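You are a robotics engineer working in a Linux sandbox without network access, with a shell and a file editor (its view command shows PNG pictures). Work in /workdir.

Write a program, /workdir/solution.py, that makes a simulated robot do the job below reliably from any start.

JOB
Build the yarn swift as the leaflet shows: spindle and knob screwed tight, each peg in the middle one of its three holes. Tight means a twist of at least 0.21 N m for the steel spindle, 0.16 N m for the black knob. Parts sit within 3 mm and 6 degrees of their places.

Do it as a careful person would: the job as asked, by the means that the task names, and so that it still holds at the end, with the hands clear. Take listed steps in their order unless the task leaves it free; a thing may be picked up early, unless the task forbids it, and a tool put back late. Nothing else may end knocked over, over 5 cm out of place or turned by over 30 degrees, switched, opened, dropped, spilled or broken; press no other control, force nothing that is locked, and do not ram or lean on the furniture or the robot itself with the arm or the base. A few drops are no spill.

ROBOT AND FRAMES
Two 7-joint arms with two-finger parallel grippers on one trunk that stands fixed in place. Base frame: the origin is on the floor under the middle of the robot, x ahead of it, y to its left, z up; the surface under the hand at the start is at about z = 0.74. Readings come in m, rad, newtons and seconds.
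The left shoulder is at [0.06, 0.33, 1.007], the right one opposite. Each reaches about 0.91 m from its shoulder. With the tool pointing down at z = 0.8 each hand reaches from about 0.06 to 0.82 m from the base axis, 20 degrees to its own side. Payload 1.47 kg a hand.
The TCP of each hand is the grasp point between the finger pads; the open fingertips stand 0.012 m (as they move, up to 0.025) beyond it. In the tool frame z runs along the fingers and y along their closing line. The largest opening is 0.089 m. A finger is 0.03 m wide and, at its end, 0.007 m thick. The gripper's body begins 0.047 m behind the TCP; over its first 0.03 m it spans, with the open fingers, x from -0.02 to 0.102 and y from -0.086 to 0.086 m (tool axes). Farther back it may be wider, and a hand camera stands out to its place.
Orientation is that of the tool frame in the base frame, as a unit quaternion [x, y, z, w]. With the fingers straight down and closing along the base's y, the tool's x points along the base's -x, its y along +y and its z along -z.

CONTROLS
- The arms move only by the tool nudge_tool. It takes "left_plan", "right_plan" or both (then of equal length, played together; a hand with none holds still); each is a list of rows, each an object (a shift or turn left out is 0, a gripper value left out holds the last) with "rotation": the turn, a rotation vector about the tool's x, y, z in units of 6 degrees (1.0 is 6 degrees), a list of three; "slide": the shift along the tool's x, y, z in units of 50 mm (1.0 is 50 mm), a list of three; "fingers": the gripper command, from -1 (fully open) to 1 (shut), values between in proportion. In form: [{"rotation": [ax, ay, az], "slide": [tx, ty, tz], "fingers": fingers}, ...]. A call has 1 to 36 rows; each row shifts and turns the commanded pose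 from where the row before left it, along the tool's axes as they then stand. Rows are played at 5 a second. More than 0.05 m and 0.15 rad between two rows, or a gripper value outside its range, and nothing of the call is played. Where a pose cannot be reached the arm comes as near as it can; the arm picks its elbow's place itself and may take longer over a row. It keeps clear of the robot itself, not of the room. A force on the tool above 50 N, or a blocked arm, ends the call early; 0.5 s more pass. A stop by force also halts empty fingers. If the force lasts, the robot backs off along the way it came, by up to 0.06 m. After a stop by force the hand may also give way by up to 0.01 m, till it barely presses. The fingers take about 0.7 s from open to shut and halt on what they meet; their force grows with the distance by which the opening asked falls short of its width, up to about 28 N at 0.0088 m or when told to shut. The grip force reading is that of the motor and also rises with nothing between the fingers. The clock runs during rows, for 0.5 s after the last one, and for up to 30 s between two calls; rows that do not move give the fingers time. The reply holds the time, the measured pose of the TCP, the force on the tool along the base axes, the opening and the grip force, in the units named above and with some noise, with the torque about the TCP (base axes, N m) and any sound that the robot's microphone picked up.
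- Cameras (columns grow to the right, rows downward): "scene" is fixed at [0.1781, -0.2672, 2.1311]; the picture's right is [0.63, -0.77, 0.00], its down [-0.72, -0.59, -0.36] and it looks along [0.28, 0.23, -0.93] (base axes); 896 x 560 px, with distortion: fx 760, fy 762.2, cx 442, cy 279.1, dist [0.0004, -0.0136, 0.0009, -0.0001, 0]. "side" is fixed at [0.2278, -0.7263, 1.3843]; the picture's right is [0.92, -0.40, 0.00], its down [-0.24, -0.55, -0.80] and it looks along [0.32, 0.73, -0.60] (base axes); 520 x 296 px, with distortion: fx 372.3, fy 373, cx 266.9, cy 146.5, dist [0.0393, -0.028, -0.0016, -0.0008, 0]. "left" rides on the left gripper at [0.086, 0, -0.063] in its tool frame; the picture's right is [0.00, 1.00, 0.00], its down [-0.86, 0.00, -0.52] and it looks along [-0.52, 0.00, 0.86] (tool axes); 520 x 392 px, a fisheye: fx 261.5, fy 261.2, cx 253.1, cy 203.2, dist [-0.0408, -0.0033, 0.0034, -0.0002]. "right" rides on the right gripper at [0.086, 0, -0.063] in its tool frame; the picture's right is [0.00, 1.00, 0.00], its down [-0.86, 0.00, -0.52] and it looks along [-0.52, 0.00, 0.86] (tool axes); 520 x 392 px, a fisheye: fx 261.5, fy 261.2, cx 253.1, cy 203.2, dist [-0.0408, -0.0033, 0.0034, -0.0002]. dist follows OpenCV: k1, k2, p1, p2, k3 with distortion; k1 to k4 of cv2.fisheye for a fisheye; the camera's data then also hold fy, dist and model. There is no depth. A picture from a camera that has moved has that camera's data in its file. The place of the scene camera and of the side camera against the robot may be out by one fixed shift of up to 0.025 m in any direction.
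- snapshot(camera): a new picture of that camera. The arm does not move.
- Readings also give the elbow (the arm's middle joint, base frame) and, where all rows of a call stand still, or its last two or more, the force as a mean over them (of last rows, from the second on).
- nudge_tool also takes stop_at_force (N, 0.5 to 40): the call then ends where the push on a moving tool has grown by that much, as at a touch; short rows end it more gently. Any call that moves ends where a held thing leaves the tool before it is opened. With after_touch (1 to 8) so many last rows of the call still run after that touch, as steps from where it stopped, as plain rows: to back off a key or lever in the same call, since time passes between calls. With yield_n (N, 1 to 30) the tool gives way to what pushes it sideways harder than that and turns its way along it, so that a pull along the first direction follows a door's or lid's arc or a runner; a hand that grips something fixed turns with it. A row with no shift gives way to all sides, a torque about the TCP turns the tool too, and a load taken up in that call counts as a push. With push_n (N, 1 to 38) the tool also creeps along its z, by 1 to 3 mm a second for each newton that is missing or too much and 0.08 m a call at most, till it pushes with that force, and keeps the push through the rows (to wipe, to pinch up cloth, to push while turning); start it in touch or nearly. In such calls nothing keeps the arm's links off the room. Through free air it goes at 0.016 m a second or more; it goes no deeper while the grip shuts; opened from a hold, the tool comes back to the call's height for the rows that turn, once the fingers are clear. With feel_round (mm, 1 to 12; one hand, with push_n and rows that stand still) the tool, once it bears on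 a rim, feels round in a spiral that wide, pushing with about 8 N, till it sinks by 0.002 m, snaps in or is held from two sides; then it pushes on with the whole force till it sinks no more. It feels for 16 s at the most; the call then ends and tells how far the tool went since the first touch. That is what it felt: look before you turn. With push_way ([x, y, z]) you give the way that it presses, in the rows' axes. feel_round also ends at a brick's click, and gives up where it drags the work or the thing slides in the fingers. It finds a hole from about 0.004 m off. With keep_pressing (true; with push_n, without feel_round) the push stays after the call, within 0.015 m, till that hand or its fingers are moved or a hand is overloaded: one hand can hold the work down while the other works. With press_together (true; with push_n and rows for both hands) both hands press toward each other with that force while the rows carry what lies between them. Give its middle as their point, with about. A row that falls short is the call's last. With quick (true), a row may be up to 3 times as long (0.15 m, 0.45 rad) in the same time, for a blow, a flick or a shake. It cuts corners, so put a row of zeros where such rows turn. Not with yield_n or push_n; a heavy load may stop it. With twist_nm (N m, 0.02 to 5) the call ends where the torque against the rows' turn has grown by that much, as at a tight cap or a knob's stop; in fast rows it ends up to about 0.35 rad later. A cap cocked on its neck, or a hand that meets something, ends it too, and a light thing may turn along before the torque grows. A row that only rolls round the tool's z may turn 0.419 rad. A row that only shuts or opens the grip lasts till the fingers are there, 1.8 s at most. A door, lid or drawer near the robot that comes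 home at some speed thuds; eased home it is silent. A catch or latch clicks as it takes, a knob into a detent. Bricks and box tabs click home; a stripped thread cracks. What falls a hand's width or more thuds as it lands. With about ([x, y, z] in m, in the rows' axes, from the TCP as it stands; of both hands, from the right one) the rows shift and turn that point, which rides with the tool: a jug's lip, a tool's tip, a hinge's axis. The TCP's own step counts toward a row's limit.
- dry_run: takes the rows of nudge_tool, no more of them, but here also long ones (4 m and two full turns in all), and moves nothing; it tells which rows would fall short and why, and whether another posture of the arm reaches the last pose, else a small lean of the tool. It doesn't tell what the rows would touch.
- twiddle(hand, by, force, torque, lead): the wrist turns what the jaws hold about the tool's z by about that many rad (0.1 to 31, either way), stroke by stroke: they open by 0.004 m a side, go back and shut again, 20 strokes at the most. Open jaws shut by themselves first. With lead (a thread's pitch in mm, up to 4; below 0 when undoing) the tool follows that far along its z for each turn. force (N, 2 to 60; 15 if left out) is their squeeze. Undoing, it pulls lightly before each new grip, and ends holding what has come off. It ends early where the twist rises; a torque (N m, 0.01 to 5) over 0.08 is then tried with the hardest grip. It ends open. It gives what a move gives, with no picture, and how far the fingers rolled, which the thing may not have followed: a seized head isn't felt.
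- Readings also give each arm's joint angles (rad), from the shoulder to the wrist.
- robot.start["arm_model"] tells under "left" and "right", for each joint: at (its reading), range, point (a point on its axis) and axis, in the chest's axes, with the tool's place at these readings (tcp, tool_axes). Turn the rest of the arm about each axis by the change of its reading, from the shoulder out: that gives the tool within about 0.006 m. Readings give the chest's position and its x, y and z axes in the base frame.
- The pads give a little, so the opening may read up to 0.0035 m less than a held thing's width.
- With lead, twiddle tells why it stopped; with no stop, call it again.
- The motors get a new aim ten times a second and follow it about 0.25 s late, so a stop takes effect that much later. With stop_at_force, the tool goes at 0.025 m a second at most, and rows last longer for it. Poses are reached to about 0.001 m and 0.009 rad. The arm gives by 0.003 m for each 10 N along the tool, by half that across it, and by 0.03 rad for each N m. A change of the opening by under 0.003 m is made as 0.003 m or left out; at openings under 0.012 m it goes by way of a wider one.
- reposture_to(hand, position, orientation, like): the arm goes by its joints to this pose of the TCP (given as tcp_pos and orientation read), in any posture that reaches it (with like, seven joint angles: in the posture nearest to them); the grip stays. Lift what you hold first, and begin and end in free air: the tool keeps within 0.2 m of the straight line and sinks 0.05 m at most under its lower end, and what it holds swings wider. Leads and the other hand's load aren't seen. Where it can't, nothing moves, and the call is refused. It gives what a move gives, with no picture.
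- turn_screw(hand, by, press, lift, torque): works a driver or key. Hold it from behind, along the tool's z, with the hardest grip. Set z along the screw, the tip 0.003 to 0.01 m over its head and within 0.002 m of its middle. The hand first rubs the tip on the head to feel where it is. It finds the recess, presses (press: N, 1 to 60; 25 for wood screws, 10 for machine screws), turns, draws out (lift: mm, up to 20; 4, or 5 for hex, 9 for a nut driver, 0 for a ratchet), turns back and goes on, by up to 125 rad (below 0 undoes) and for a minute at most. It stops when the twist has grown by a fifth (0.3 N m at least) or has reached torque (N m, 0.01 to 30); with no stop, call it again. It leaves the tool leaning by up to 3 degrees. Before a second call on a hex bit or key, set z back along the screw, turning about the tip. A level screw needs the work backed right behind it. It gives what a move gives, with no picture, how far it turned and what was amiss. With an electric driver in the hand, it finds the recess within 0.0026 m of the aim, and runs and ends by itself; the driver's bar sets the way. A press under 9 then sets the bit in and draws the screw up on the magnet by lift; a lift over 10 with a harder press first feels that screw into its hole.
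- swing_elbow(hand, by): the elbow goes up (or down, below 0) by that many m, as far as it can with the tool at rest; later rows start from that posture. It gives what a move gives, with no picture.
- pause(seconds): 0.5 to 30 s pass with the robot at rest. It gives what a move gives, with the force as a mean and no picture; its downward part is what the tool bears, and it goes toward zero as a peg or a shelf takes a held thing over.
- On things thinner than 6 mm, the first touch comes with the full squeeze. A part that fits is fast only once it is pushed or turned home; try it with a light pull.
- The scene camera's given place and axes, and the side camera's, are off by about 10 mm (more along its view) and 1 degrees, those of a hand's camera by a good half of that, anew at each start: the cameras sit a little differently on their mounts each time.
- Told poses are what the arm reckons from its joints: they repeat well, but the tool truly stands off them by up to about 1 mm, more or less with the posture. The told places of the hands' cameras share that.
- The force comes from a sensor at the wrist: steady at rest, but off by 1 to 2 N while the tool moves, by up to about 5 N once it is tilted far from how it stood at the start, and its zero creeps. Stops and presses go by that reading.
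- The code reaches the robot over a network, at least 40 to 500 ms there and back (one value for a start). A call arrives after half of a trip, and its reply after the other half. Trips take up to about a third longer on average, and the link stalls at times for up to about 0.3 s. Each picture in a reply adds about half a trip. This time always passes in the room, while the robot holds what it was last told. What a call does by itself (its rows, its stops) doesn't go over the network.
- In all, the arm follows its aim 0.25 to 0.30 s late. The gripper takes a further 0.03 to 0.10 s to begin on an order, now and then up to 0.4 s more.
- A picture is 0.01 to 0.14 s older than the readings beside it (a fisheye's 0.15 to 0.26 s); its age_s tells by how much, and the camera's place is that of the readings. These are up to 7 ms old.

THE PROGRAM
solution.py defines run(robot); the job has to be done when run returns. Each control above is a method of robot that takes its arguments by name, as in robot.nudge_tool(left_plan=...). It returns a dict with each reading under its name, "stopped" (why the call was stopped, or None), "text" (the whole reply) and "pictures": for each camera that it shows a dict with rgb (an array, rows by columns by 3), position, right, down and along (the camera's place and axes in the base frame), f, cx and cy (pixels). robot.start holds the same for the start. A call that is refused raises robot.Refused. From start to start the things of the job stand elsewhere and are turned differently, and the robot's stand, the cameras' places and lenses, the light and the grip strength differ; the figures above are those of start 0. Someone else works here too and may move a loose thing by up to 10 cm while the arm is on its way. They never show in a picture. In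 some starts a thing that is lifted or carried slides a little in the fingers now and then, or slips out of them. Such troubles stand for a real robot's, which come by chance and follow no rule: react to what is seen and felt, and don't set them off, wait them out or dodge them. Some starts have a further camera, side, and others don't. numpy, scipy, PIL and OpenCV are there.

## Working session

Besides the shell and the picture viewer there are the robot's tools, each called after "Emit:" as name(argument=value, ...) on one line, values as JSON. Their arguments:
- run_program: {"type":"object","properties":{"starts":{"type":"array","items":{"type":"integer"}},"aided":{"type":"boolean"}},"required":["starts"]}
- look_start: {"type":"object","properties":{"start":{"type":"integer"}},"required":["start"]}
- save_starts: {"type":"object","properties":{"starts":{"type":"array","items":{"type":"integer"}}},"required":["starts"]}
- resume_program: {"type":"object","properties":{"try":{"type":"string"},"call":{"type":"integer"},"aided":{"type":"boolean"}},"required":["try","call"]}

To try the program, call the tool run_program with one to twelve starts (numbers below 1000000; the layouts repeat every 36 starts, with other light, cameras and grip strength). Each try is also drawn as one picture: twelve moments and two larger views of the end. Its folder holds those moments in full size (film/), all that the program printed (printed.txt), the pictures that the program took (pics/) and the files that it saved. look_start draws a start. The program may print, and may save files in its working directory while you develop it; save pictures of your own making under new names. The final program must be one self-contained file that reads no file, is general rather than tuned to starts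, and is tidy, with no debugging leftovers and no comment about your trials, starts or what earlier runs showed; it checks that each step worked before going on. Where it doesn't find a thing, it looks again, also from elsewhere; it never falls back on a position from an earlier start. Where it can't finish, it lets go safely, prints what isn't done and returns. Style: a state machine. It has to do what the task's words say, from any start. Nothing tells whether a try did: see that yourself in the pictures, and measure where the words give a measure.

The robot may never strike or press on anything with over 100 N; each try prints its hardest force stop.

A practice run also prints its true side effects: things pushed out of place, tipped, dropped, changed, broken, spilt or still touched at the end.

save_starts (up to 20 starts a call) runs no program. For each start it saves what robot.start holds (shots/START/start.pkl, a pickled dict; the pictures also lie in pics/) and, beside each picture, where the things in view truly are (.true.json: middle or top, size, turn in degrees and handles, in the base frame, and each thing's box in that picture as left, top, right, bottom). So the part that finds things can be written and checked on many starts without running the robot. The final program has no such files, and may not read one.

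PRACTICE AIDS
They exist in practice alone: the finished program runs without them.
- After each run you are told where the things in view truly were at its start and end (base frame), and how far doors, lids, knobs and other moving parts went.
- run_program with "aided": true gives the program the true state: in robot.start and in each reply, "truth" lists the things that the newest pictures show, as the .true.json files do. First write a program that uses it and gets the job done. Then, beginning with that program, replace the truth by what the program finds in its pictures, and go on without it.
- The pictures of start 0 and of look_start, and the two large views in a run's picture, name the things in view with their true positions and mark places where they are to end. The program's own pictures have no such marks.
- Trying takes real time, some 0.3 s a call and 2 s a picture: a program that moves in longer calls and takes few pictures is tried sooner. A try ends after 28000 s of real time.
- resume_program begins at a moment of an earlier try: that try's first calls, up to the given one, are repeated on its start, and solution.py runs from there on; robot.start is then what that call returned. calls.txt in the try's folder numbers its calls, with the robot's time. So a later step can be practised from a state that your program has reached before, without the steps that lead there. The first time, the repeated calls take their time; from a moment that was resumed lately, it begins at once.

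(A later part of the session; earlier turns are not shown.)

Emit:
run_program(starts=[125,126,127,128,129,130,131,132,133,134,135,136])

```text
start 125: the program ran to its end; ended at 1327 s after 529 calls; force stops 0; side effects: none; picture: runs/049_start125/film.png
truly, at the start (base frame, m): beech foot middle [0.672, 0.07, 0.753], turned -98.0 degrees; walnut foot middle [0.401, -0.059, 0.753], turned -105.0 degrees; beech arm middle [0.412, 0.23, 0.749], turned 95.0 degrees; walnut arm middle [0.566, 0.03, 0.749], turned -93.0 degrees; wooden spacer middle [0.48, -0.086, 0.753], turned -4.0 degrees; brass bearing ring middle [0.571, -0.215, 0.744], turned -66.0 degrees; brass bearing ring middle [0.754, -0.072, 0.744], turned -97.0 degrees; wooden peg middle [0.549, 0.314, 0.798], turned 79.0 degrees; wooden peg middle [0.539, 0.265, 0.798], turned 79.0 degrees; wooden peg middle [0.598, 0.304, 0.798], turned 79.0 degrees; wooden peg middle [0.588, 0.255, 0.798], turned 79.0 degrees; steel spindle middle [0.763, 0.369, 0.751], turned -51.0 degrees; black knob middle [0.698, -0.215, 0.75], turned -109.0 degrees; peg block middle [0.593, 0.28, 0.753], turned -101.0 degrees
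truly, at the end (base frame, m): beech foot middle [0.534, -0.037, 0.753], turned -158.0 degrees; walnut foot middle [0.534, -0.037, 0.753], turned -67.0 degrees; beech arm middle [0.533, -0.037, 0.825], turned 69.0 degrees; walnut arm middle [0.533, -0.037, 0.825], turned 157.0 degrees; wooden spacer middle [0.534, -0.037, 0.795], turned -30.0 degrees; brass bearing ring middle [0.534, -0.036, 0.838], turned 165.0 degrees; wooden peg middle [0.573, 0.066, 0.866], turned -8.0 degrees; wooden peg middle [0.493, -0.14, 0.866], turned 128.0 degrees; wooden peg middle [0.635, -0.08, 0.866], turned -98.0 degrees; wooden peg middle [0.432, 0.006, 0.866], turned 52.0 degrees; steel spindle middle [0.534, -0.037, 0.799], turned -63.0 degrees; black knob middle [0.534, -0.037, 0.853], turned -41.0 degrees; peg block middle [0.592, 0.28, 0.753], turned -101.0 degrees; starched round mat middle [0.625, 0.62, 0.788], turned -79.0 degrees; drying stand middle [0.625, 0.62, 0.763], turned 90.0 degrees
spindle: turned home with 0.29 N m
walnut arm: the walnut arm is not where it was
upper ring: the hand touched something on its way down
upper ring: the hand touched something on its way down
knob: turned home with 0.29 N m
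The swift is built.

start 126: the program ran to its end; ended at 1204 s after 495 calls; force stops 0; side effects: none; picture: runs/049_start126/film.png
truly, at the start (base frame, m): beech foot middle [0.64, 0.14, 0.753], turned -167.0 degrees; walnut foot middle [0.443, -0.093, 0.753], turned -113.0 degrees; beech arm middle [0.429, 0.207, 0.749], turned 111.0 degrees; walnut arm middle [0.545, -0.12, 0.749], turned -90.0 degrees; wooden spacer middle [0.739, -0.04, 0.753], turned -155.0 degrees; brass bearing ring middle [0.812, -0.189, 0.744], turned -71.0 degrees; brass bearing ring middle [0.692, -0.299, 0.744], turned 65.0 degrees; wooden peg middle [0.613, 0.353, 0.798], turned 108.0 degrees; wooden peg middle [0.628, 0.305, 0.798], turned 108.0 degrees; wooden peg middle [0.66, 0.368, 0.798], turned 108.0 degrees; wooden peg middle [0.675, 0.32, 0.798], turned 108.0 degrees; steel spindle middle [0.807, 0.287, 0.751], turned 147.0 degrees; black knob middle [0.619, -0.29, 0.75], turned 115.0 degrees; peg block middle [0.668, 0.344, 0.753], turned -72.0 degrees; leaflet middle [0.949, 0.095, 0.873], turned -90.0 degrees
truly, at the end (base frame, m): beech foot middle [0.574, -0.077, 0.753], turned 39.0 degrees; walnut foot middle [0.574, -0.078, 0.753], turned 129.0 degrees; beech arm middle [0.574, -0.077, 0.825], turned 85.0 degrees; walnut arm middle [0.574, -0.077, 0.825], turned 173.0 degrees; wooden spacer middle [0.574, -0.077, 0.795], turned -167.0 degrees; brass bearing ring middle [0.574, -0.077, 0.838], turned -44.0 degrees; brass bearing ring middle [0.574, -0.077, 0.812], turned 55.0 degrees; wooden peg middle [0.684, -0.09, 0.866], turned -52.0 degrees; wooden peg middle [0.465, -0.064, 0.866], turned 158.0 degrees; wooden peg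 middle [0.584, 0.033, 0.866], turned 39.0 degrees; wooden peg middle [0.564, -0.187, 0.866], turned -96.0 degrees; steel spindle middle [0.574, -0.077, 0.799], turned -12.0 degrees; black knob middle [0.574, -0.077, 0.853], turned -174.0 degrees; peg block middle [0.668, 0.344, 0.753], turned -72.0 degrees; starched round mat middle [0.675, 0.67, 0.788], turned -79.0 degrees
spindle: turned home with 0.29 N m
spacer: the fingers did not close on the part
knob: turned home with 0.25 N m
The swift is built.

start 127: the program ran to its end; ended at 1177 s after 498 calls; force stops 0; side effects: none; picture: runs/049_start127/film.png
truly, at the start (base frame, m): beech foot middle [0.618, 0.118, 0.753], turned -79.0 degrees; walnut foot middle [0.642, -0.093, 0.753], turned -176.0 degrees; beech arm middle [0.424, 0.295, 0.749], turned -63.0 degrees; walnut arm middle [0.485, -0.13, 0.749], turned -87.0 degrees; wooden spacer middle [0.542, 0.084, 0.753], turned 147.0 degrees; brass bearing ring middle [0.426, -0.108, 0.744], turned 10.0 degrees; brass bearing ring middle [0.796, -0.302, 0.744], turned -175.0 degrees; wooden peg middle [0.581, 0.336, 0.798], turned 101.0 degrees; wooden peg middle [0.59, 0.287, 0.798], turned 101.0 degrees; wooden peg middle [0.63, 0.345, 0.798], turned 101.0 degrees; wooden peg middle [0.64, 0.296, 0.798], turned 101.0 degrees; steel spindle middle [0.804, 0.33, 0.751], turned 43.0 degrees; black knob middle [0.594, -0.202, 0.75], turned -28.0 degrees; peg block middle [0.635, 0.32, 0.753], turned -79.0 degrees
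truly, at the end (base frame, m): beech foot middle [0.522, -0.012, 0.753], turned -156.0 degrees; walnut foot middle [0.522, -0.013, 0.753], turned 114.0 degrees; beech arm middle [0.522, -0.012, 0.825], turned -109.0 degrees; walnut arm middle [0.522, -0.012, 0.825], turned 159.0 degrees; wooden spacer middle [0.522, -0.012, 0.795], turned 122.0 degrees; brass bearing ring middle [0.522, -0.012, 0.812], turned -93.0 degrees; brass bearing ring middle [0.522, -0.012, 0.838], turned -147.0 degrees; wooden peg middle [0.624, -0.052, 0.866], turned -66.0 degrees; wooden peg middle [0.419, 0.027, 0.866], turned 129.0 degrees; wooden peg middle [0.558, 0.092, 0.866], turned 26.0 degrees; wooden peg middle [0.485, -0.116, 0.866], turned -80.0 degrees; steel spindle middle [0.522, -0.012, 0.799], turned 2.0 degrees; black knob middle [0.522, -0.012, 0.853], turned -49.0 degrees; peg block middle [0.635, 0.321, 0.753], turned -79.0 degrees; starched round mat middle [0.625, 0.67, 0.788], turned -79.0 degrees; drying stand middle [0.625, 0.67, 0.763], turned 90.0 degrees
beech foot: the spacer is not where it was
spindle: turned home with 0.27 N m
knob: turned home with 0.27 N m
The swift is built.

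start 128: the program ran to its end; ended at 1177 s after 502 calls; force stops 0; side effects: none; picture: runs/049_start128/film.png
truly, at the start (base frame, m): beech foot middle [0.679, 0.06, 0.753], turned -177.0 degrees; walnut foot middle [0.605, -0.148, 0.753], turned -71.0 degrees; beech arm middle [0.495, 0.23, 0.749], turned -90.0 degrees; walnut arm middle [0.396, 0.036, 0.749], turned 88.0 degrees; wooden spacer middle [0.747, -0.285, 0.753], turned -126.0 degrees; brass bearing ring middle [0.571, 0.117, 0.744], turned -72.0 degrees; brass bearing ring middle [0.714, -0.025, 0.744], turned 143.0 degrees; wooden peg middle [0.573, 0.269, 0.798], turned 104.0 degrees; wooden peg middle [0.585, 0.221, 0.798], turned 104.0 degrees; wooden peg middle [0.622, 0.281, 0.798], turned 104.0 degrees; wooden peg middle [0.634, 0.233, 0.798], turned 104.0 degrees; steel spindle middle [0.709, 0.212, 0.751], turned -110.0 degrees; black knob middle [0.88, -0.256, 0.75], turned -50.0 degrees; peg block middle [0.628, 0.257, 0.753], turned -76.0 degrees
truly, at the end (base frame, m): beech foot middle [0.481, -0.086, 0.753], turned 46.0 degrees; walnut foot middle [0.481, -0.086, 0.753], turned -43.0 degrees; beech arm middle [0.481, -0.086, 0.825], turned -87.0 degrees; walnut arm middle [0.481, -0.086, 0.825], turned -179.0 degrees; wooden spacer middle [0.482, -0.086, 0.795], turned -144.0 degrees; brass bearing ring middle [0.482, -0.086, 0.812], turned -137.0 degrees; brass bearing ring middle [0.481, -0.086, 0.838], turned 131.0 degrees; wooden peg middle [0.591, -0.083, 0.866], turned -45.0 degrees; wooden peg middle [0.371, -0.089, 0.866], turned 167.0 degrees; wooden peg middle [0.475, 0.024, 0.866], turned 124.0 degrees; wooden peg middle [0.486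, -0.196, 0.866], turned -102.0 degrees; steel spindle middle [0.481, -0.086, 0.799], turned -70.0 degrees; black knob middle [0.481, -0.086, 0.853], turned -69.0 degrees; starched round mat middle [0.625, 0.62, 0.788], turned -79.0 degrees; drying stand middle [0.625, 0.62, 0.763], turned 90.0 degrees; peg block middle [0.628, 0.257, 0.753], turned -76.0 degrees
truly, parts that move: light switch rocker turns from -7 (shut) to 7 (open) degrees: 7 at the start, 7 to 7 on the way, 7 at the end
spindle: the spindle is not where it was
spindle: turned home with 0.29 N m
knob: turned home with 0.29 N m
The swift is built.

start 129: the program ran to its end; ended at 1269 s after 532 calls; force stops 1, the hardest at 143 N; side effects: none; picture: runs/049_start129/film.png
truly, at the start (base frame, m): beech foot middle [0.612, -0.075, 0.753], turned -51.0 degrees; walnut foot middle [0.66, -0.236, 0.753], turned 165.0 degrees; beech arm middle [0.415, 0.182, 0.749], turned 61.0 degrees; walnut arm middle [0.413, -0.172, 0.749], turned -109.0 degrees; wooden spacer middle [0.639, -0.317, 0.753], turned -176.0 degrees; brass bearing ring middle [0.533, -0.376, 0.744], turned 112.0 degrees; brass bearing ring middle [0.841, -0.354, 0.744], turned -41.0 degrees; wooden peg middle [0.597, 0.191, 0.798], turned 59.0 degrees; wooden peg middle [0.571, 0.148, 0.798], turned 59.0 degrees; wooden peg middle [0.64, 0.165, 0.798], turned 59.0 degrees; wooden peg middle [0.614, 0.123, 0.798], turned 59.0 degrees; steel spindle middle [0.761, 0.253, 0.751], turned 151.0 degrees; black knob middle [0.575, -0.316, 0.75], turned 15.0 degrees; starched round mat middle [0.625, 0.52, 0.788], turned -79.0 degrees; drying stand middle [0.625, 0.52, 0.763], turned 90.0 degrees
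truly, at the end (base frame, m): beech foot middle [0.494, -0.066, 0.753], turned 57.0 degrees; walnut foot middle [0.494, -0.066, 0.753], turned 148.0 degrees; beech arm middle [0.495, -0.065, 0.825], turned 101.0 degrees; walnut arm middle [0.495, -0.065, 0.825], turned 12.0 degrees; wooden spacer middle [0.495, -0.066, 0.795], turned 177.0 degrees; brass bearing ring middle [0.495, -0.066, 0.812], turned 104.0 degrees; brass bearing ring middle [0.494, -0.066, 0.838], turned 33.0 degrees; wooden peg middle [0.603, -0.043, 0.866], turned -64.0 degrees; wooden peg middle [0.387, -0.088, 0.866], turned 71.0 degrees; wooden peg middle [0.517, -0.174, 0.866], turned -153.0 degrees; wooden peg middle [0.473, 0.042, 0.866], turned -4.0 degrees; steel spindle middle [0.494, -0.066, 0.799], turned 2.0 degrees; black knob middle [0.494, -0.066, 0.853], turned -15.0 degrees; starched round mat middle [0.625, 0.52, 0.788], turned -79.0 degrees; drying stand middle [0.625, 0.52, 0.763], turned 90.0 degrees
spindle: turned home with 0.29 N m
upper ring: stopped in row 5 (right hand): the force on the tool passed its limit at 143 N (the readings are from after the stop); the commanded pose is now the measured one
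upper ring: the ring is askew in the fingers
upper ring: the ring is askew in the fingers
knob: turned home with 0.29 N m
The swift is built.

start 130: the program ran to its end; ended at 1084 s after 479 calls; force stops 0; side effects: none; picture: runs/049_start130/film.png
truly, at the start (base frame, m): beech foot middle [0.642, 0.11, 0.753], turned -60.0 degrees; walnut foot middle [0.643, -0.083, 0.753], turned -9.0 degrees; beech arm middle [0.451, 0.375, 0.749], turned -81.0 degrees; walnut arm middle [0.487, -0.073, 0.749], turned -87.0 degrees; wooden spacer middle [0.552, -0.162, 0.753], turned -92.0 degrees; brass bearing ring middle [0.375, 0.11, 0.744], turned 8.0 degrees; brass bearing ring middle [0.835, -0.186, 0.744], turned 116.0 degrees; wooden peg middle [0.602, 0.328, 0.798], turned 104.0 degrees; wooden peg middle [0.614, 0.28, 0.798], turned 104.0 degrees; wooden peg middle [0.65, 0.341, 0.798], turned 104.0 degrees; wooden peg middle [0.662, 0.292, 0.798], turned 104.0 degrees; steel spindle middle [0.731, 0.281, 0.799], turned 109.0 degrees; black knob middle [0.624, -0.227, 0.75], turned 155.0 degrees; starched round mat middle [0.625, 0.72, 0.788], turned -79.0 degrees; drying stand middle [0.625, 0.72, 0.763], turned 90.0 degrees
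truly, at the end (base frame, m): beech foot middle [0.503, -0.007, 0.753], turned -135.0 degrees; walnut foot middle [0.503, -0.007, 0.753], turned -45.0 degrees; beech arm middle [0.502, -0.007, 0.825], turned -89.0 degrees; walnut arm middle [0.502, -0.007, 0.825], turned -1.0 degrees; wooden spacer middle [0.503, -0.007, 0.795], turned -110.0 degrees; brass bearing ring middle [0.503, -0.007, 0.838], turned 143.0 degrees; wooden peg middle [0.613, -0.008, 0.866], turned -45.0 degrees; wooden peg middle [0.392, -0.006, 0.866], turned 164.0 degrees; wooden peg middle [0.5, 0.102, 0.866], turned 46.0 degrees; wooden peg middle [0.504, -0.117, 0.866], turned -89.0 degrees; steel spindle middle [0.503, -0.007, 0.799], turned 23.0 degrees; black knob middle [0.503, -0.007, 0.853], turned -169.0 degrees; peg block middle [0.656, 0.317, 0.753], turned -76.0 degrees; starched round mat middle [0.625, 0.72, 0.788], turned -79.0 degrees
spindle: turned home with 0.29 N m
knob: turned home with 0.27 N m
The swift is built.

start 131: the program ran to its end; ended at 1194 s after 485 calls; force stops 0; side effects: none; picture: runs/049_start131/film.png
truly, at the start (base frame, m): beech foot middle [0.465, -0.096, 0.753], turned 87.0 degrees; walnut foot middle [0.68, -0.158, 0.753], turned 4.0 degrees; beech arm middle [0.382, 0.161, 0.749], turned -50.0 degrees; walnut arm middle [0.54, -0.231, 0.749], turned -92.0 degrees; wooden spacer middle [0.409, -0.269, 0.753], turned -5.0 degrees; brass bearing ring middle [0.723, -0.006, 0.744], turned -34.0 degrees; brass bearing ring middle [0.633, -0.406, 0.744], turned -91.0 degrees; wooden peg middle [0.661, 0.264, 0.798], turned 88.0 degrees; wooden peg middle [0.659, 0.214, 0.798], turned 88.0 degrees; wooden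 peg middle [0.71, 0.262, 0.798], turned 88.0 degrees; wooden peg middle [0.709, 0.212, 0.798], turned 88.0 degrees; steel spindle middle [0.803, 0.149, 0.751], turned -94.0 degrees; black knob middle [0.711, -0.22, 0.75], turned -108.0 degrees; peg block middle [0.71, 0.237, 0.753], turned -92.0 degrees
truly, at the end (base frame, m): beech foot middle [0.522, -0.112, 0.753], turned 29.0 degrees; walnut foot middle [0.522, -0.112, 0.753], turned -60.0 degrees; beech arm middle [0.522, -0.112, 0.825], turned -105.0 degrees; walnut arm middle [0.522, -0.112, 0.825], turned 164.0 degrees; wooden spacer middle [0.522, -0.112, 0.795], turned -83.0 degrees; brass bearing ring middle [0.522, -0.112, 0.812], turned -101.0 degrees; brass bearing ring middle [0.522, -0.112, 0.838], turned -52.0 degrees; wooden peg middle [0.627, -0.142, 0.866], turned -76.0 degrees; wooden peg middle [0.416, -0.082, 0.866], turned 149.0 degrees; wooden peg middle [0.549, -0.005, 0.866], turned 15.0 degrees; wooden peg middle [0.494, -0.219, 0.866], turned -105.0 degrees; steel spindle middle [0.522, -0.112, 0.799], turned -116.0 degrees; black knob middle [0.522, -0.112, 0.853], turned -21.0 degrees; starched round mat middle [0.675, 0.57, 0.788], turned -79.0 degrees; drying stand middle [0.675, 0.57, 0.763], turned 90.0 degrees
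spindle: turned home with 0.29 N m
knob: turned home with 0.29 N m
The swift is built.

start 132: the program ran to its end; ended at 1183 s after 506 calls; force stops 0; side effects: none; picture: runs/049_start132/film.png
truly, at the start (base frame, m): beech foot middle [0.577, 0.109, 0.753], turned -107.0 degrees; walnut foot middle [0.575, -0.141, 0.753], turned 154.0 degrees; beech arm middle [0.45, 0.253, 0.749], turned -91.0 degrees; walnut arm middle [0.344, -0.032, 0.749], turned -85.0 degrees; wooden spacer middle [0.722, -0.112, 0.753], turned 76.0 degrees; brass bearing ring middle [0.696, 0.041, 0.744], turned 147.0 degrees; brass bearing ring middle [0.7, -0.339, 0.744], turned -61.0 degrees; wooden peg middle [0.589, 0.31, 0.798], turned 86.0 degrees; wooden peg middle [0.586, 0.261, 0.798], turned 86.0 degrees; wooden peg middle [0.639, 0.307, 0.798], turned 86.0 degrees; wooden peg middle [0.636, 0.257, 0.798], turned 86.0 degrees; steel spindle middle [0.79, 0.324, 0.751], turned 48.0 degrees; black knob middle [0.62, -0.3, 0.75], turned 178.0 degrees; peg block middle [0.637, 0.282, 0.753], turned -94.0 degrees
truly, at the end (base frame, m): beech foot middle [0.553, -0.018, 0.753], turned 148.0 degrees; walnut foot middle [0.553, -0.018, 0.753], turned -121.0 degrees; beech arm middle [0.554, -0.017, 0.825], turned -165.0 degrees; walnut arm middle [0.554, -0.017, 0.825], turned 104.0 degrees; wooden spacer middle [0.553, -0.018, 0.795], turned 58.0 degrees; brass bearing ring middle [0.554, -0.018, 0.812], turned 23.0 degrees; brass bearing ring middle [0.554, -0.017, 0.838], turned 172.0 degrees; wooden peg middle [0.58, -0.124, 0.866], turned -136.0 degrees; wooden peg middle [0.528, 0.09, 0.866], turned 118.0 degrees; wooden peg middle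 [0.661, 0.012, 0.866], turned -46.0 degrees; wooden peg middle [0.448, -0.046, 0.866], turned -165.0 degrees; steel spindle middle [0.553, -0.018, 0.799], turned -2.0 degrees; black knob middle [0.553, -0.018, 0.853], turned -169.0 degrees; starched round mat middle [0.625, 0.62, 0.788], turned -79.0 degrees; peg block middle [0.637, 0.282, 0.753], turned -94.0 degrees
spindle: turned home with 0.29 N m
beech arm: stopped in row 10 (right hand): the held thing left the tool; the commanded pose is now the measured one
beech arm: the walnut arm is not where it was
knob: turned home with 0.29 N m
The swift is built.

start 133: the program ran to its end; ended at 1296 s after 574 calls; force stops 0; side effects: none; picture: runs/049_start133/film.png
truly, at the start (base frame, m): beech foot middle [0.613, -0.049, 0.753], turned 136.0 degrees; walnut foot middle [0.643, -0.191, 0.753], turned 5.0 degrees; beech arm middle [0.467, 0.192, 0.749], turned -82.0 degrees; walnut arm middle [0.426, -0.201, 0.749], turned 100.0 degrees; wooden spacer middle [0.716, -0.358, 0.753], turned 2.0 degrees; brass bearing ring middle [0.642, 0.079, 0.744], turned 149.0 degrees; brass bearing ring middle [0.662, -0.294, 0.744], turned -46.0 degrees; wooden peg middle [0.586, 0.207, 0.798], turned 120.0 degrees; wooden peg middle [0.611, 0.163, 0.798], turned 119.0 degrees; wooden peg middle [0.63, 0.231, 0.798], turned 119.0 degrees; wooden peg middle [0.654, 0.188, 0.798], turned 119.0 degrees; steel spindle middle [0.679, 0.306, 0.751], turned 101.0 degrees; black knob middle [0.741, -0.277, 0.75], turned 121.0 degrees; peg block middle [0.642, 0.21, 0.753], turned -61.0 degrees
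truly, at the end (base frame, m): beech foot middle [0.501, -0.175, 0.753], turned -149.0 degrees; walnut foot middle [0.501, -0.175, 0.753], turned -58.0 degrees; beech arm middle [0.501, -0.175, 0.825], turned -105.0 degrees; walnut arm middle [0.501, -0.175, 0.825], turned -15.0 degrees; wooden spacer middle [0.501, -0.175, 0.795], turned -30.0 degrees; brass bearing ring middle [0.501, -0.175, 0.812], turned 87.0 degrees; brass bearing ring middle [0.501, -0.175, 0.838], turned -86.0 degrees; wooden peg middle [0.473, -0.282, 0.866], turned -149.0 degrees; wooden peg middle [0.395, -0.147, 0.866], turned 135.0 degrees; wooden peg middle [0.529, -0.068, 0.866], turned 45.0 degrees; wooden peg middle [0.609, -0.203, 0.866], turned -29.0 degrees; steel spindle middle [0.501, -0.175, 0.799], turned -81.0 degrees; black knob middle [0.501, -0.175, 0.853], turned 161.0 degrees; starched round mat middle [0.625, 0.57, 0.788], turned -79.0 degrees; peg block middle [0.642, 0.21, 0.753], turned -61.0 degrees
spindle: turned home with 0.29 N m
knob: its thread has not caught
knob: the fingers did not close on the part
knob: the knob is not at its place
knob: the knob does not come to rest on the table there
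knob: the swift is not where it was
knob: turned home with 0.29 N m
The swift is built.

start 134: the program ran to its end; ended at 1907 s after 932 calls; force stops 0; side effects: none; picture: runs/049_start134/film.png
truly, at the start (base frame, m): beech foot middle [0.657, 0.049, 0.753], turned -95.0 degrees; walnut foot middle [0.548, 0.097, 0.753], turned -95.0 degrees; beech arm middle [0.455, 0.184, 0.749], turned 100.0 degrees; walnut arm middle [0.411, -0.071, 0.749], turned 177.0 degrees; wooden spacer middle [0.623, -0.098, 0.753], turned 159.0 degrees; brass bearing ring middle [0.719, -0.092, 0.744], turned 142.0 degrees; brass bearing ring middle [0.643, -0.271, 0.744], turned 85.0 degrees; wooden peg middle [0.572, 0.314, 0.798], turned 97.0 degrees; wooden peg middle [0.578, 0.264, 0.798], turned 97.0 degrees; wooden peg middle [0.622, 0.32, 0.798], turned 97.0 degrees; wooden peg middle [0.627, 0.27, 0.798], turned 97.0 degrees; steel spindle middle [0.759, 0.295, 0.751], turned -29.0 degrees; black knob middle [0.591, -0.179, 0.75], turned 4.0 degrees; peg block middle [0.625, 0.295, 0.753], turned -83.0 degrees
truly, at the end (base frame, m): beech foot middle [0.486, -0.113, 0.753], turned -53.0 degrees; walnut foot middle [0.486, -0.113, 0.753], turned -142.0 degrees; beech arm middle [0.486, -0.113, 0.825], turned 173.0 degrees; walnut arm middle [0.486, -0.113, 0.825], turned 82.0 degrees; wooden spacer middle [0.486, -0.113, 0.795], turned 174.0 degrees; brass bearing ring middle [0.486, -0.113, 0.838], turned 121.0 degrees; brass bearing ring middle [0.486, -0.113, 0.812], turned 62.0 degrees; wooden peg middle [0.47, -0.221, 0.866], turned 113.0 degrees; wooden peg middle [0.501, -0.004, 0.866], turned 67.0 degrees; wooden peg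 middle [0.594, -0.126, 0.866], turned -66.0 degrees; wooden peg middle [0.376, -0.1, 0.866], turned 155.0 degrees; steel spindle middle [0.486, -0.113, 0.799], turned -69.0 degrees; black knob middle [0.486, -0.113, 0.853], turned 43.0 degrees; starched round mat middle [0.625, 0.62, 0.788], turned -79.0 degrees; peg block middle [0.624, 0.295, 0.753], turned -84.0 degrees
spindle: turned home with 0.29 N m
spacer: the spacer is not where it was
lower ring: stopped in row 3 (right hand): the held thing left the tool; the commanded pose is now the measured one
lower ring: it does not go home
knob: turned home with 0.29 N m
peg 2: it does not find its hole
peg 2: it does not find its hole
peg 2: it does not find its hole
peg 2: the peg is not where it was
peg 2: the fingers did not close on the part
peg 3: it does not find its hole
peg 3: it does not find its hole
The swift is built.

start 135: the program ran to its end; ended at 1435 s after 646 calls; force stops 0; side effects: none; picture: runs/049_start135/film.png
truly, at the start (base frame, m): beech foot middle [0.66, -0.084, 0.753], turned 0.0 degrees; walnut foot middle [0.652, -0.298, 0.753], turned 167.0 degrees; beech arm middle [0.558, 0.067, 0.749], turned -4.0 degrees; walnut arm middle [0.508, -0.166, 0.749], turned -92.0 degrees; wooden spacer middle [0.327, -0.022, 0.753], turned 136.0 degrees; brass bearing ring middle [0.381, -0.231, 0.744], turned -132.0 degrees; brass bearing ring middle [0.664, -0.191, 0.744], turned 137.0 degrees; wooden peg middle [0.508, 0.234, 0.798], turned 114.0 degrees; wooden peg middle [0.528, 0.188, 0.798], turned 114.0 degrees; wooden peg middle [0.554, 0.254, 0.798], turned 114.0 degrees; wooden peg middle [0.574, 0.209, 0.798], turned 114.0 degrees; steel spindle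 middle [0.709, 0.22, 0.751], turned -38.0 degrees; black knob middle [0.56, -0.423, 0.75], turned -78.0 degrees; peg block middle [0.564, 0.231, 0.753], turned -66.0 degrees
truly, at the end (base frame, m): beech foot middle [0.538, -0.094, 0.753], turned 40.0 degrees; walnut foot middle [0.538, -0.094, 0.753], turned 131.0 degrees; beech arm middle [0.538, -0.094, 0.825], turned -94.0 degrees; walnut arm middle [0.538, -0.094, 0.825], turned 175.0 degrees; wooden spacer middle [0.538, -0.094, 0.795], turned -162.0 degrees; brass bearing ring middle [0.538, -0.094, 0.838], turned -114.0 degrees; brass bearing ring middle [0.538, -0.094, 0.812], turned 76.0 degrees; wooden peg middle [0.647, -0.103, 0.866], turned -36.0 degrees; wooden peg middle [0.428, -0.084, 0.866], turned 160.0 degrees; wooden peg middle [0.545, 0.017, 0.866], turned 56.0 degrees; wooden peg middle [0.53, -0.204, 0.866], turned -93.0 degrees; steel spindle middle [0.538, -0.094, 0.799], turned -35.0 degrees; black knob middle [0.538, -0.094, 0.853], turned -36.0 degrees; starched round mat middle [0.625, 0.57, 0.788], turned -79.0 degrees; drying stand middle [0.625, 0.57, 0.763], turned 90.0 degrees; peg block middle [0.564, 0.232, 0.753], turned -66.0 degrees
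beech foot: the beech foot is not where it was
spindle: the spindle is not where it was
spindle: turned home with 0.29 N m
spacer: stopped in row 5 (right hand): the held thing left the tool; the commanded pose is now the measured one
spacer: it does not go home
spacer: it does not go home
knob: turned home with 0.29 N m
The swift is built.

start 136: the program ran to its end; ended at 1073 s after 487 calls; force stops 0; side effects: none; picture: runs/049_start136/film.png
truly, at the start (base frame, m): beech foot middle [0.685, 0.12, 0.753], turned -86.0 degrees; walnut foot middle [0.8, -0.228, 0.753], turned -167.0 degrees; beech arm middle [0.391, 0.241, 0.749], turned -89.0 degrees; walnut arm middle [0.609, -0.037, 0.749], turned 7.0 degrees; wooden spacer middle [0.611, -0.179, 0.753], turned -146.0 degrees; brass bearing ring middle [0.423, -0.173, 0.744], turned -76.0 degrees; brass bearing ring middle [0.734, -0.109, 0.744], turned 108.0 degrees; wooden peg middle [0.607, 0.326, 0.798], turned 106.0 degrees; wooden peg middle [0.621, 0.278, 0.798], turned 106.0 degrees; wooden peg middle [0.655, 0.339, 0.798], turned 106.0 degrees; wooden peg middle [0.669, 0.291, 0.798], turned 106.0 degrees; steel spindle middle [0.788, 0.315, 0.751], turned 44.0 degrees; black knob middle [0.719, -0.313, 0.75], turned 4.0 degrees; starched round mat middle [0.675, 0.67, 0.788], turned -79.0 degrees
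truly, at the end (base frame, m): beech foot middle [0.533, -0.033, 0.753], turned -129.0 degrees; walnut foot middle [0.533, -0.033, 0.753], turned 142.0 degrees; beech arm middle [0.533, -0.033, 0.825], turned -83.0 degrees; walnut arm middle [0.533, -0.033, 0.825], turned 7.0 degrees; wooden spacer middle [0.533, -0.033, 0.795], turned -156.0 degrees; brass bearing ring middle [0.533, -0.033, 0.812], turned -145.0 degrees; brass bearing ring middle [0.533, -0.033, 0.838], turned 88.0 degrees; wooden peg middle [0.547, -0.142, 0.866], turned -129.0 degrees; wooden peg middle [0.519, 0.077, 0.866], turned 82.0 degrees; wooden peg middle [0.643, -0.019, 0.866], turned -38.0 degrees; wooden peg middle [0.424, -0.047, 0.866], turned -174.0 degrees; steel spindle middle [0.533, -0.033, 0.799], turned 15.0 degrees; black knob middle [0.533, -0.033, 0.853], turned -10.0 degrees; peg block middle [0.662, 0.315, 0.753], turned -74.0 degrees; starched round mat middle [0.675, 0.67, 0.788], turned -79.0 degrees
spindle: turned home with 0.29 N m
knob: turned home with 0.29 N m
The swift is built.
```

```bash
cd /workdir && md5sum solution.py tmp/final_v3.py; ls runs/049_start129 runs/049_start129/film | head -50; cat runs/049_start129/printed.txt; grep -n "limit" runs/049_start129/calls.txt | head; wc -l runs/049_start129/calls.txt; head -5 runs/049_start129/calls.txt
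```

```text
493a00b7a2bff744ac48e501b88282d3  solution.py
493a00b7a2bff744ac48e501b88282d3  tmp/final_v3.py
runs/049_start129:
calls.txt
film
film.png
pics
printed.txt
solution.py

runs/049_start129/film:
00_0s.png
01_41s.png
02_99s.png
03_145s.png
04_216s.png
05_312s.png
06_437s.png
07_606s.png
08_834s.png
09_976s.png
10_1141s.png
11_1269s.png
spindle: turned home with 0.29 N m
upper ring: stopped in row 5 (right hand): the force on the tool passed its limit at 143 N (the readings are from after the stop); the commanded pose is now the measured one
upper ring: the ring is askew in the fingers
upper ring: the ring is askew in the fingers
knob: turned home with 0.29 N m
The swift is built.
532 runs/049_start129/calls.txt
1 3.7 s reposture_to
2 7.8 s reposture_to
3 8.7 s nudge_tool
4 11.2 s reposture_to
5 12.4 s pause
```

View /workdir/runs/049_start129/film.png

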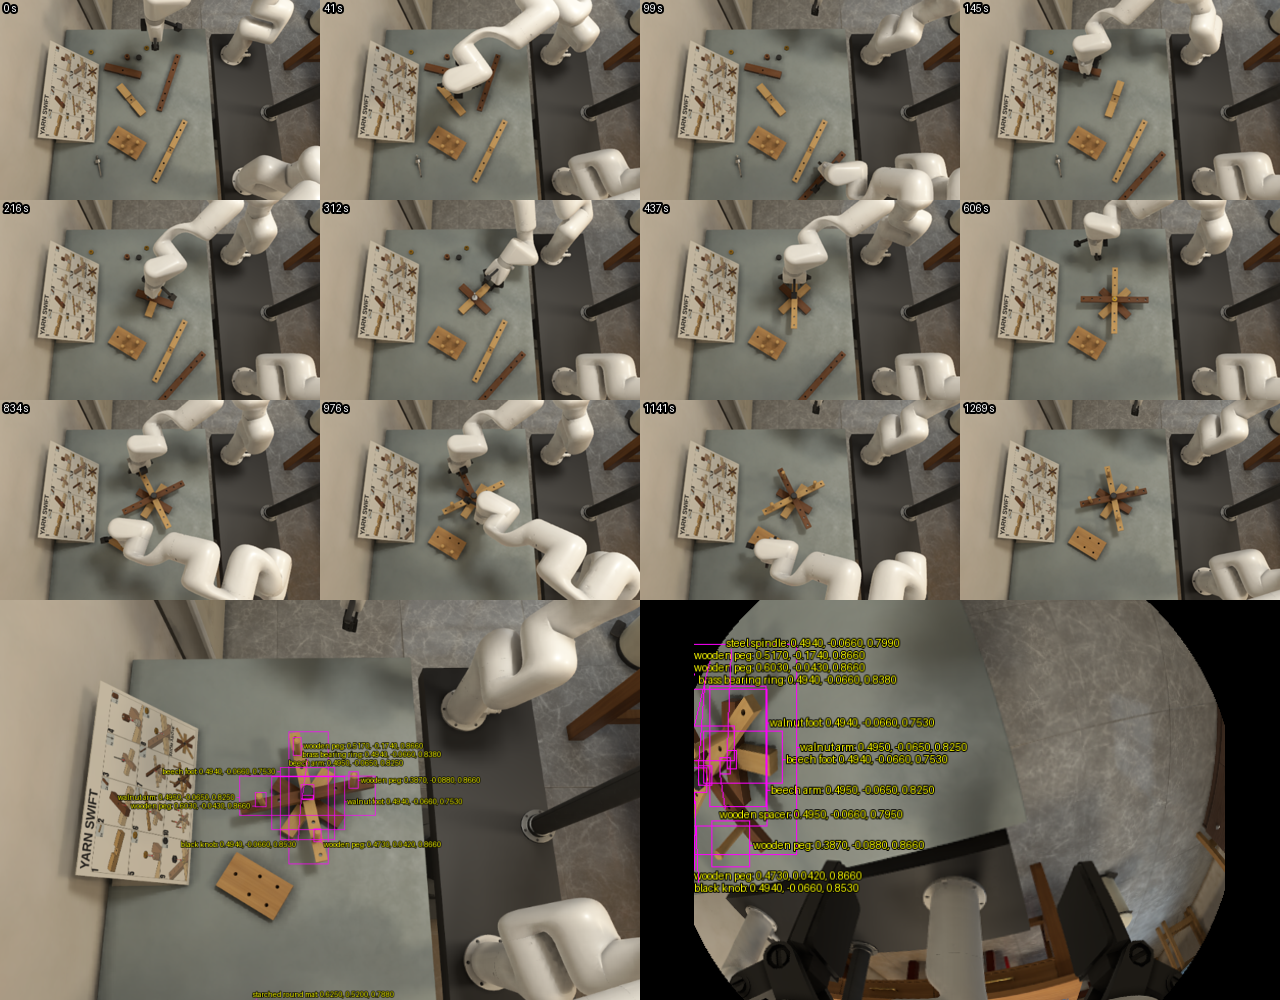

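```bash
cd /workdir && sed -n '185,270p' runs/049_start129/calls.txt | tr '\n' ';' | cut -c1-4000; echo; ls runs/049_start129/pics | tr '\n' ' ' | cut -c1-3000
```

```text
185 462.7 s nudge_tool;186 467.5 s nudge_tool;187 470.3 s nudge_tool;188 470.6 s snapshot;189 477.5 s nudge_tool;190 482.3 s nudge_tool;191 482.6 s snapshot;192 489.6 s nudge_tool;193 490.9 s nudge_tool;194 492.5 s nudge_tool;195 497.5 s nudge_tool;196 497.8 s snapshot;197 499.2 s nudge_tool;198 500.7 s nudge_tool;199 502.1 s nudge_tool;200 503.5 s nudge_tool;201 505.3 s nudge_tool;202 507.3 s nudge_tool;203 510.3 s nudge_tool;204 511.9 s nudge_tool;205 514.3 s reposture_to;206 516.2 s reposture_to;207 518.4 s nudge_tool;208 518.7 s snapshot;209 523.1 s nudge_tool;210 523.3 s snapshot;211 528.4 s nudge_tool;212 528.7 s snapshot;213 529.9 s nudge_tool;214 533.0 s nudge_tool;215 533.2 s snapshot;216 537.6 s nudge_tool;217 537.9 s snapshot;218 542.3 s nudge_tool;219 542.6 s snapshot;220 543.8 s nudge_tool;221 546.9 s nudge_tool;222 547.1 s snapshot;223 551.5 s nudge_tool;224 551.8 s snapshot;225 557.0 s nudge_tool;226 557.3 s snapshot;227 558.5 s nudge_tool;228 562.2 s nudge_tool;229 564.8 s nudge_tool;230 570.1 s nudge_tool;231 575.1 s nudge_tool;232 575.4 s snapshot;233 579.5 s nudge_tool;234 580.9 s nudge_tool;235 582.5 s nudge_tool;236 585.9 s nudge_tool;237 586.2 s snapshot;238 587.5 s nudge_tool;239 588.9 s nudge_tool;240 590.3 s nudge_tool;241 594.7 s nudge_tool;242 597.6 s nudge_tool;243 597.8 s snapshot;244 602.2 s nudge_tool;245 606.3 s nudge_tool;246 606.5 s snapshot;247 610.5 s nudge_tool;248 612.4 s nudge_tool;249 614.0 s nudge_tool;250 619.8 s nudge_tool;251 620.1 s snapshot;252 621.5 s nudge_tool;253 622.9 s nudge_tool;254 624.2 s nudge_tool;255 626.7 s nudge_tool;256 634.3 s nudge_tool;257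 635.7 s nudge_tool;258 640.9 s nudge_tool;259 645.3 s nudge_tool;260 646.7 s nudge_tool;261 651.4 s nudge_tool;262 655.7 s nudge_tool;263 657.1 s nudge_tool;264 662.3 s nudge_tool;265 666.1 s nudge_tool;266 667.5 s nudge_tool;267 672.0 s nudge_tool;268 676.0 s nudge_tool;269 677.2 s nudge_tool;270 681.7 s nudge_tool;

000_left.json 000_left.png 000_right.json 000_right.png 000_scene.json 000_scene.png 000_side.json 000_side.png 007_left.json 007_left.png 011_left.json 011_left.png 015_left.json 015_left.png 019_left.json 019_left.png 025_right.json 025_right.png 029_right.json 029_right.png 033_right.json 033_right.png 037_right.json 037_right.png 041_left.json 041_left.png 048_left.json 048_left.png 057_right.json 057_right.png 063_right.json 063_right.png 068_right.json 068_right.png 071_right.json 071_right.png 077_right.json 077_right.png 085_right.json 085_right.png 089_left.json 089_left.png 097_left.json 097_left.png 098_right.json 098_right.png 106_left.json 106_left.png 107_right.json 107_right.png 111_right.json 111_right.png 142_right.json 142_right.png 144_right.json 144_right.png 150_left.json 150_left.png 160_left.json 160_left.png 165_right.json 165_right.png 171_right.json 171_right.png 178_right.json 178_right.png 180_right.json 180_right.png 187_right.json 187_right.png 193_right.json 193_right.png 195_right.json 195_right.png 201_right.json 201_right.png 208_right.json 208_right.png 212_left.json 212_left.png 217_left.json 217_left.png 225_left.json 225_left.png 228_right.json 228_right.png 234_right.json 234_right.png 247_right.json 247_right.png 249_right.json 249_right.png 251_right.json 251_right.png 254_right.json 254_right.png 256_right.json 256_right.png 258_right.json 258_right.png 262_right.json 262_right.png 264_right.json 264_right.png 266_right.json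 266_right.png 273_left.json 273_left.png 278_left.json 278_left.png 284_left.json 284_left.png 288_right.json 288_right.png 293_right.json 293_right.png 323_right.json 323_right.png 326_right.json 326_right.png 332_right.json 332_right.png 335_left.json 335_left.png 339_right.json 339_right.png 352_right.json 352_right.png 358_right.json 358_right.png 364_right.json 364_right.png 367_left.json 367_left.png 373_right.json 373_right.png 378_left.json 378_left.png 412_left.json 412_left.png 415_left.json 415_left.png 420_left.json 420_left.png 423_left.json 423_left.png 428_right.json 428_right.png 433_left.json 433_left.png 465_left.json 465_left.png 468_left.json 468_left.png 474_left.json 474_left.png 476_left.json 476_left.png 482_right.json 482_right.png 486_left.json 486_left.png 516_left.json 516_left.png 519_left.json 519_left.png 524_left.json 524_left.png 526_left.json 526_left.png 533_right.json 533_right.png 537_left.json 537_left.png 571_left.json 571_left.png 574_left.json 574_left.png 580_left.json 580_left.png 583_right.json 583_right.png 586_left.json 586_left.png 
```

```bash
cd /workdir && cat src/c_arms.py
```

```text
# ---------------------------------------------------------------------------------------------
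# The arms
# ---------------------------------------------------------------------------------------------

ROW_SHIFT, ROW_TURN, ROW_ROLL = 0.05, 0.14, 0.41
WRIST, WRIST_CRANK, ARM_LENGTH = np.array([0, 0, -0.247]), 0.076, 0.645
STILL = {"slide": [0.0, 0.0, 0.0]}


class Mishap(Exception):
    """A step did not go as planned. place: where to look for the trouble, if not under the hands."""

    def __init__(self, text, place=None):
        super().__init__(text)
        self.place = place


def attitude_of(tool):
    """The tool's heading, and the rotation vector that swings it away from pointing straight down."""
    swing = unit(np.cross(-UP, tool[:3, 2])) * np.arccos(np.clip(-tool[2, 2], -1, 1))
    return bearing(-(turn(*-swing) @ tool)[:3, 0]), swing


class Arm:
    """One arm's kinematics. Its twist is the last joint's share of the tool's heading."""

    def __init__(self, start, hand):
        model = start["arm_model"][hand]
        chest = pose(np.array(start["chest axes"]).T, start["chest position"])
        self.side = SIDE[hand]
        self.zero, self.limits = np.array(model["at"]), np.array(model["range"])
        self.pivots = apply(chest, model["point"])
        self.axes = unit(np.array(model["axis"]) @ chest[:3, :3].T)
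        self.home = chest @ pose(np.array(model["tool_axes"]).T, model["tcp"])

    def azimuth(self, place):
        return bearing(place - self.pivots[0])

    def twist(self, tool):
        return wrap(attitude_of(tool)[0] - self.azimuth(tool[:3, 3]) - np.pi)

    def upright(self, place, twist=0.0):
        """The pose at this place that points straight down."""
        return moved(pointing_down(self.azimuth(place) + np.pi + twist), place)

    def strain(self, tool):
        """A cost for how awkward the pose is."""
        tilt = np.pi - lean(tool)
        if tilt > 95 * DEG or self.side * tool[1, 3] < -0.22 or (twist := abs(self.twist(tool))) > 155 * DEG:
            return np.inf
        wrist = norm((apply(tool, WRIST) - self.pivots[0])[:2])
        return (twist / (100 * DEG)) ** 4 + (tilt / (45 * DEG)) ** 2 + 2 * wrist + 40 * max(wrist - 0.66, 0)

    def drawn_in(self, tool):
        """The pose, brought toward the shoulder if the arm is too short for it."""
        way = apply(tool, WRIST) - self.pivots[0]
        excess = np.hypot(norm(np.cross(way, tool[:3, 2])) - WRIST_CRANK, way @ tool[:3, 2]) - ARM_LENGTH
        return moved(tool, -1.1 * max(excess, 0) * unit(way * [1, 1, 0]))

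    def span(self, tool):
        """Points on the way from the shoulder to the wrist, seen from above."""
        return np.linspace(self.pivots[0], apply(tool, WRIST), 24)[:, :2]

    def forward(self, angles):
        """The tool's pose, and each joint's pivot and axis."""
        chain, pivots, axes = np.eye(4), [], []
        for pivot, axis, angle in zip(self.pivots, self.axes, angles - self.zero):
            pivots.append(apply(chain, pivot))
            axes.append(chain[:3, :3] @ axis)
            step = turn(*axis * angle)
            step[:3, 3] = pivot - step[:3, :3] @ pivot
            chain = chain @ step
        return chain @ self.home, np.array(pivots), np.array(axes)

    def solve(self, goal):
        """Joint angles with the elbow up that reach the pose with room to spare, or None."""
        angles = np.array([-self.side * self.azimuth(goal[:3, 3]), 0.3, 0, 1.6, 0, 1.2, self.side * self.twist(goal)])
        low, high = self.limits[:, 0] + [0.1, 0.1, 0.1, 0.4, 0.1, 0.1, 0.2], self.limits[:, 1] - 0.2
        for _ in range(30):
            tool, pivots, axes = self.forward(angles)
            error = np.r_[(goal - tool)[:3, 3], 0.3 * cv2.Rodrigues(goal[:3, :3] @ tool[:3, :3].T)[0].ravel()]
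            if norm(error) < 1 * MM:
                return angles
            slopes = np.vstack([np.cross(axes, tool[:3, 3] - pivots).T, 0.3 * axes.T])
            step = slopes.T @ np.linalg.solve(slopes @ slopes.T + 4e-4 * np.eye(6), error)
            angles = np.clip(angles + step * min(1, 0.4 / np.abs(step).max()), low, high)
        return None

    def reaches(self, *poses):
        return all(np.isfinite(self.strain(tool)) and self.solve(tool) is not None for tool in poses)


def straight(start, goal, step):
    """Poses on the straight way to the goal, a row apart."""
    way, rotation = (goal - start)[:3, 3], rotation_between(start, goal)
    count = int(max(norm(way) / step, norm(rotation) / ROW_TURN)) + 1
    return [moved(start @ turn(*rotation * k / count), way * k / count) for k in range(1, count + 1)]


def arc(start, centre, angle, step=ROW_TURN):
    """Poses that turn about the upright line through centre, a row apart."""
    count = int(abs(angle) / step) + 1
    return [turned_about(start, centre, angle * k / count) for k in range(1, count + 1)]


def fingers_row(opening):
    return {"fingers": float(np.clip(1 - 2 * opening / WIDEST, -1, 1))}


class Rig:
    """The robot's controls in terms of poses, and its latest readings."""

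    def __init__(self, robot):
        self.robot, self.readings, self.overloads = robot, robot.start, 0
        self.arms = {hand: Arm(robot.start, hand) for hand in HANDS}
        self.mounts = {hand: told_mount(robot.start["pictures"][hand], self.pose(hand)) for hand in HANDS}

    def pose(self, hand):
        return pose(Rotation.from_quat(self.readings[f"{hand}_orientation"]).as_matrix(), self.readings[f"{hand}_tcp_pos"])

    def opening(self, hand):
        return self.readings[f"{hand}_gripper_width"]

    def force(self, hand):
        return np.array(self.readings[f"{hand}_contact_force"])

    def torque(self, hand, centre):
        """The torque on the tool about the upright line through centre."""
        return self.readings[f"{hand}_moment"][2] + np.cross(self.pose(hand)[:3, 3] - centre, self.force(hand))[2]

    def has_drifted(self, hand):
        """Whether the arm's posture is far from the usual one for its pose."""
        usual = self.arms[hand].solve(self.pose(hand))
        return usual is not None and np.abs(usual - self.readings[f"{hand}_joint angles"]).max() > 0.8

    def gripper(self, hand):
        return Body("gripper", gripper(self.opening(hand)), self.pose(hand))

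    def call(self, control, **arguments):
        """Runs a control. True if it stopped at the force or torque that was asked for."""
        try:
            self.readings = getattr(self.robot, control)(**arguments)
        except self.robot.Refused as refusal:
            raise Mishap(f"{control} was refused: {refusal}") from refusal
        stopped = self.readings["stopped"]
        if stopped and "asked" not in stopped:
            self.overloads += "passed its limit" in stopped
            raise Mishap(stopped)
        return bool(stopped)

    def play(self, hand, rows, **options):
        return any(self.call("nudge_tool", **{f"{hand}_plan": rows[first:first + 36]}, **options)
                   for first in range(0, len(rows), 36))

    def rows(self, hand, path):
        """The rows that take the tool through the poses, one for each unless it is too far."""
        start = self.pose(hand)
        path = [step for a, b in itertools.pairwise([start] + path) for step in straight(a, b, 0.048)]
        return [{"slide": ((inverse(a) @ b)[:3, 3] / ROW_SHIFT).tolist(),
                 "rotation": (rotation_between(a, b) / (6 * DEG)).tolist()}
                for a, b in itertools.pairwise([start] + path)]

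    def move(self, hand, goal, step=0.03, rest=0, **options):
        """Goes straight to the goal and rests there for so many rows."""
        return self.play(hand, self.rows(hand, straight(self.pose(hand), goal, step)) + [STILL] * rest, **options)

    def shift_both(self, places, step, **options):
        """Shifts both hands together, each to its place."""
        ways = {hand: places[hand] - self.pose(hand)[:3, 3] for hand in HANDS}
        shares = np.linspace(0, 1, int(max(map(norm, ways.values())) / step) + 2)[1:]
        return self.call("nudge_tool", **options, **{
            f"{hand}_plan": self.rows(hand, [moved(self.pose(hand), share * way) for share in shares]) + [STILL] * 2
            for hand, way in ways.items()})

    def is_at(self, hand, goal, distance, angle):
        now = self.pose(hand)
        return norm((goal - now)[:3, 3]) < distance and norm(rotation_between(now, goal)) < angle

    def move_exactly(self, hand, goal):
        for _ in range(3):
            self.move(hand, goal, 0.02, rest=2)
            if self.is_at(hand, goal, 0.45 * MM, 0.4 * DEG):
                break

    def reposture(self, hand, goal):
        angles = self.arms[hand].solve(goal)
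        if angles is None:
            raise Mishap(f"the {hand} arm cannot reach its goal")
        self.call("reposture_to", hand=hand, position=goal[:3, 3].tolist(), like=angles.tolist(),
                  orientation=Rotation.from_matrix(goal[:3, :3]).as_quat().tolist())

    def set_fingers(self, hand, opening):
        self.play(hand, [fingers_row(opening)])

    def roll_rows(self, angle):
        count = int(abs(angle) / ROW_ROLL) + 1
        return [{"rotation": [0.0, 0.0, float(angle / count / (6 * DEG))]}] * count

    def look(self, hand, covers=()):
        """A view from a hand that has come to rest. covers: what else is in the picture and to be left out."""
        picture = self.robot.snapshot(camera=hand)["pictures"][hand]
        return View(picture, hand, self.mounts[hand], [*map(self.gripper, HANDS), *covers])
```

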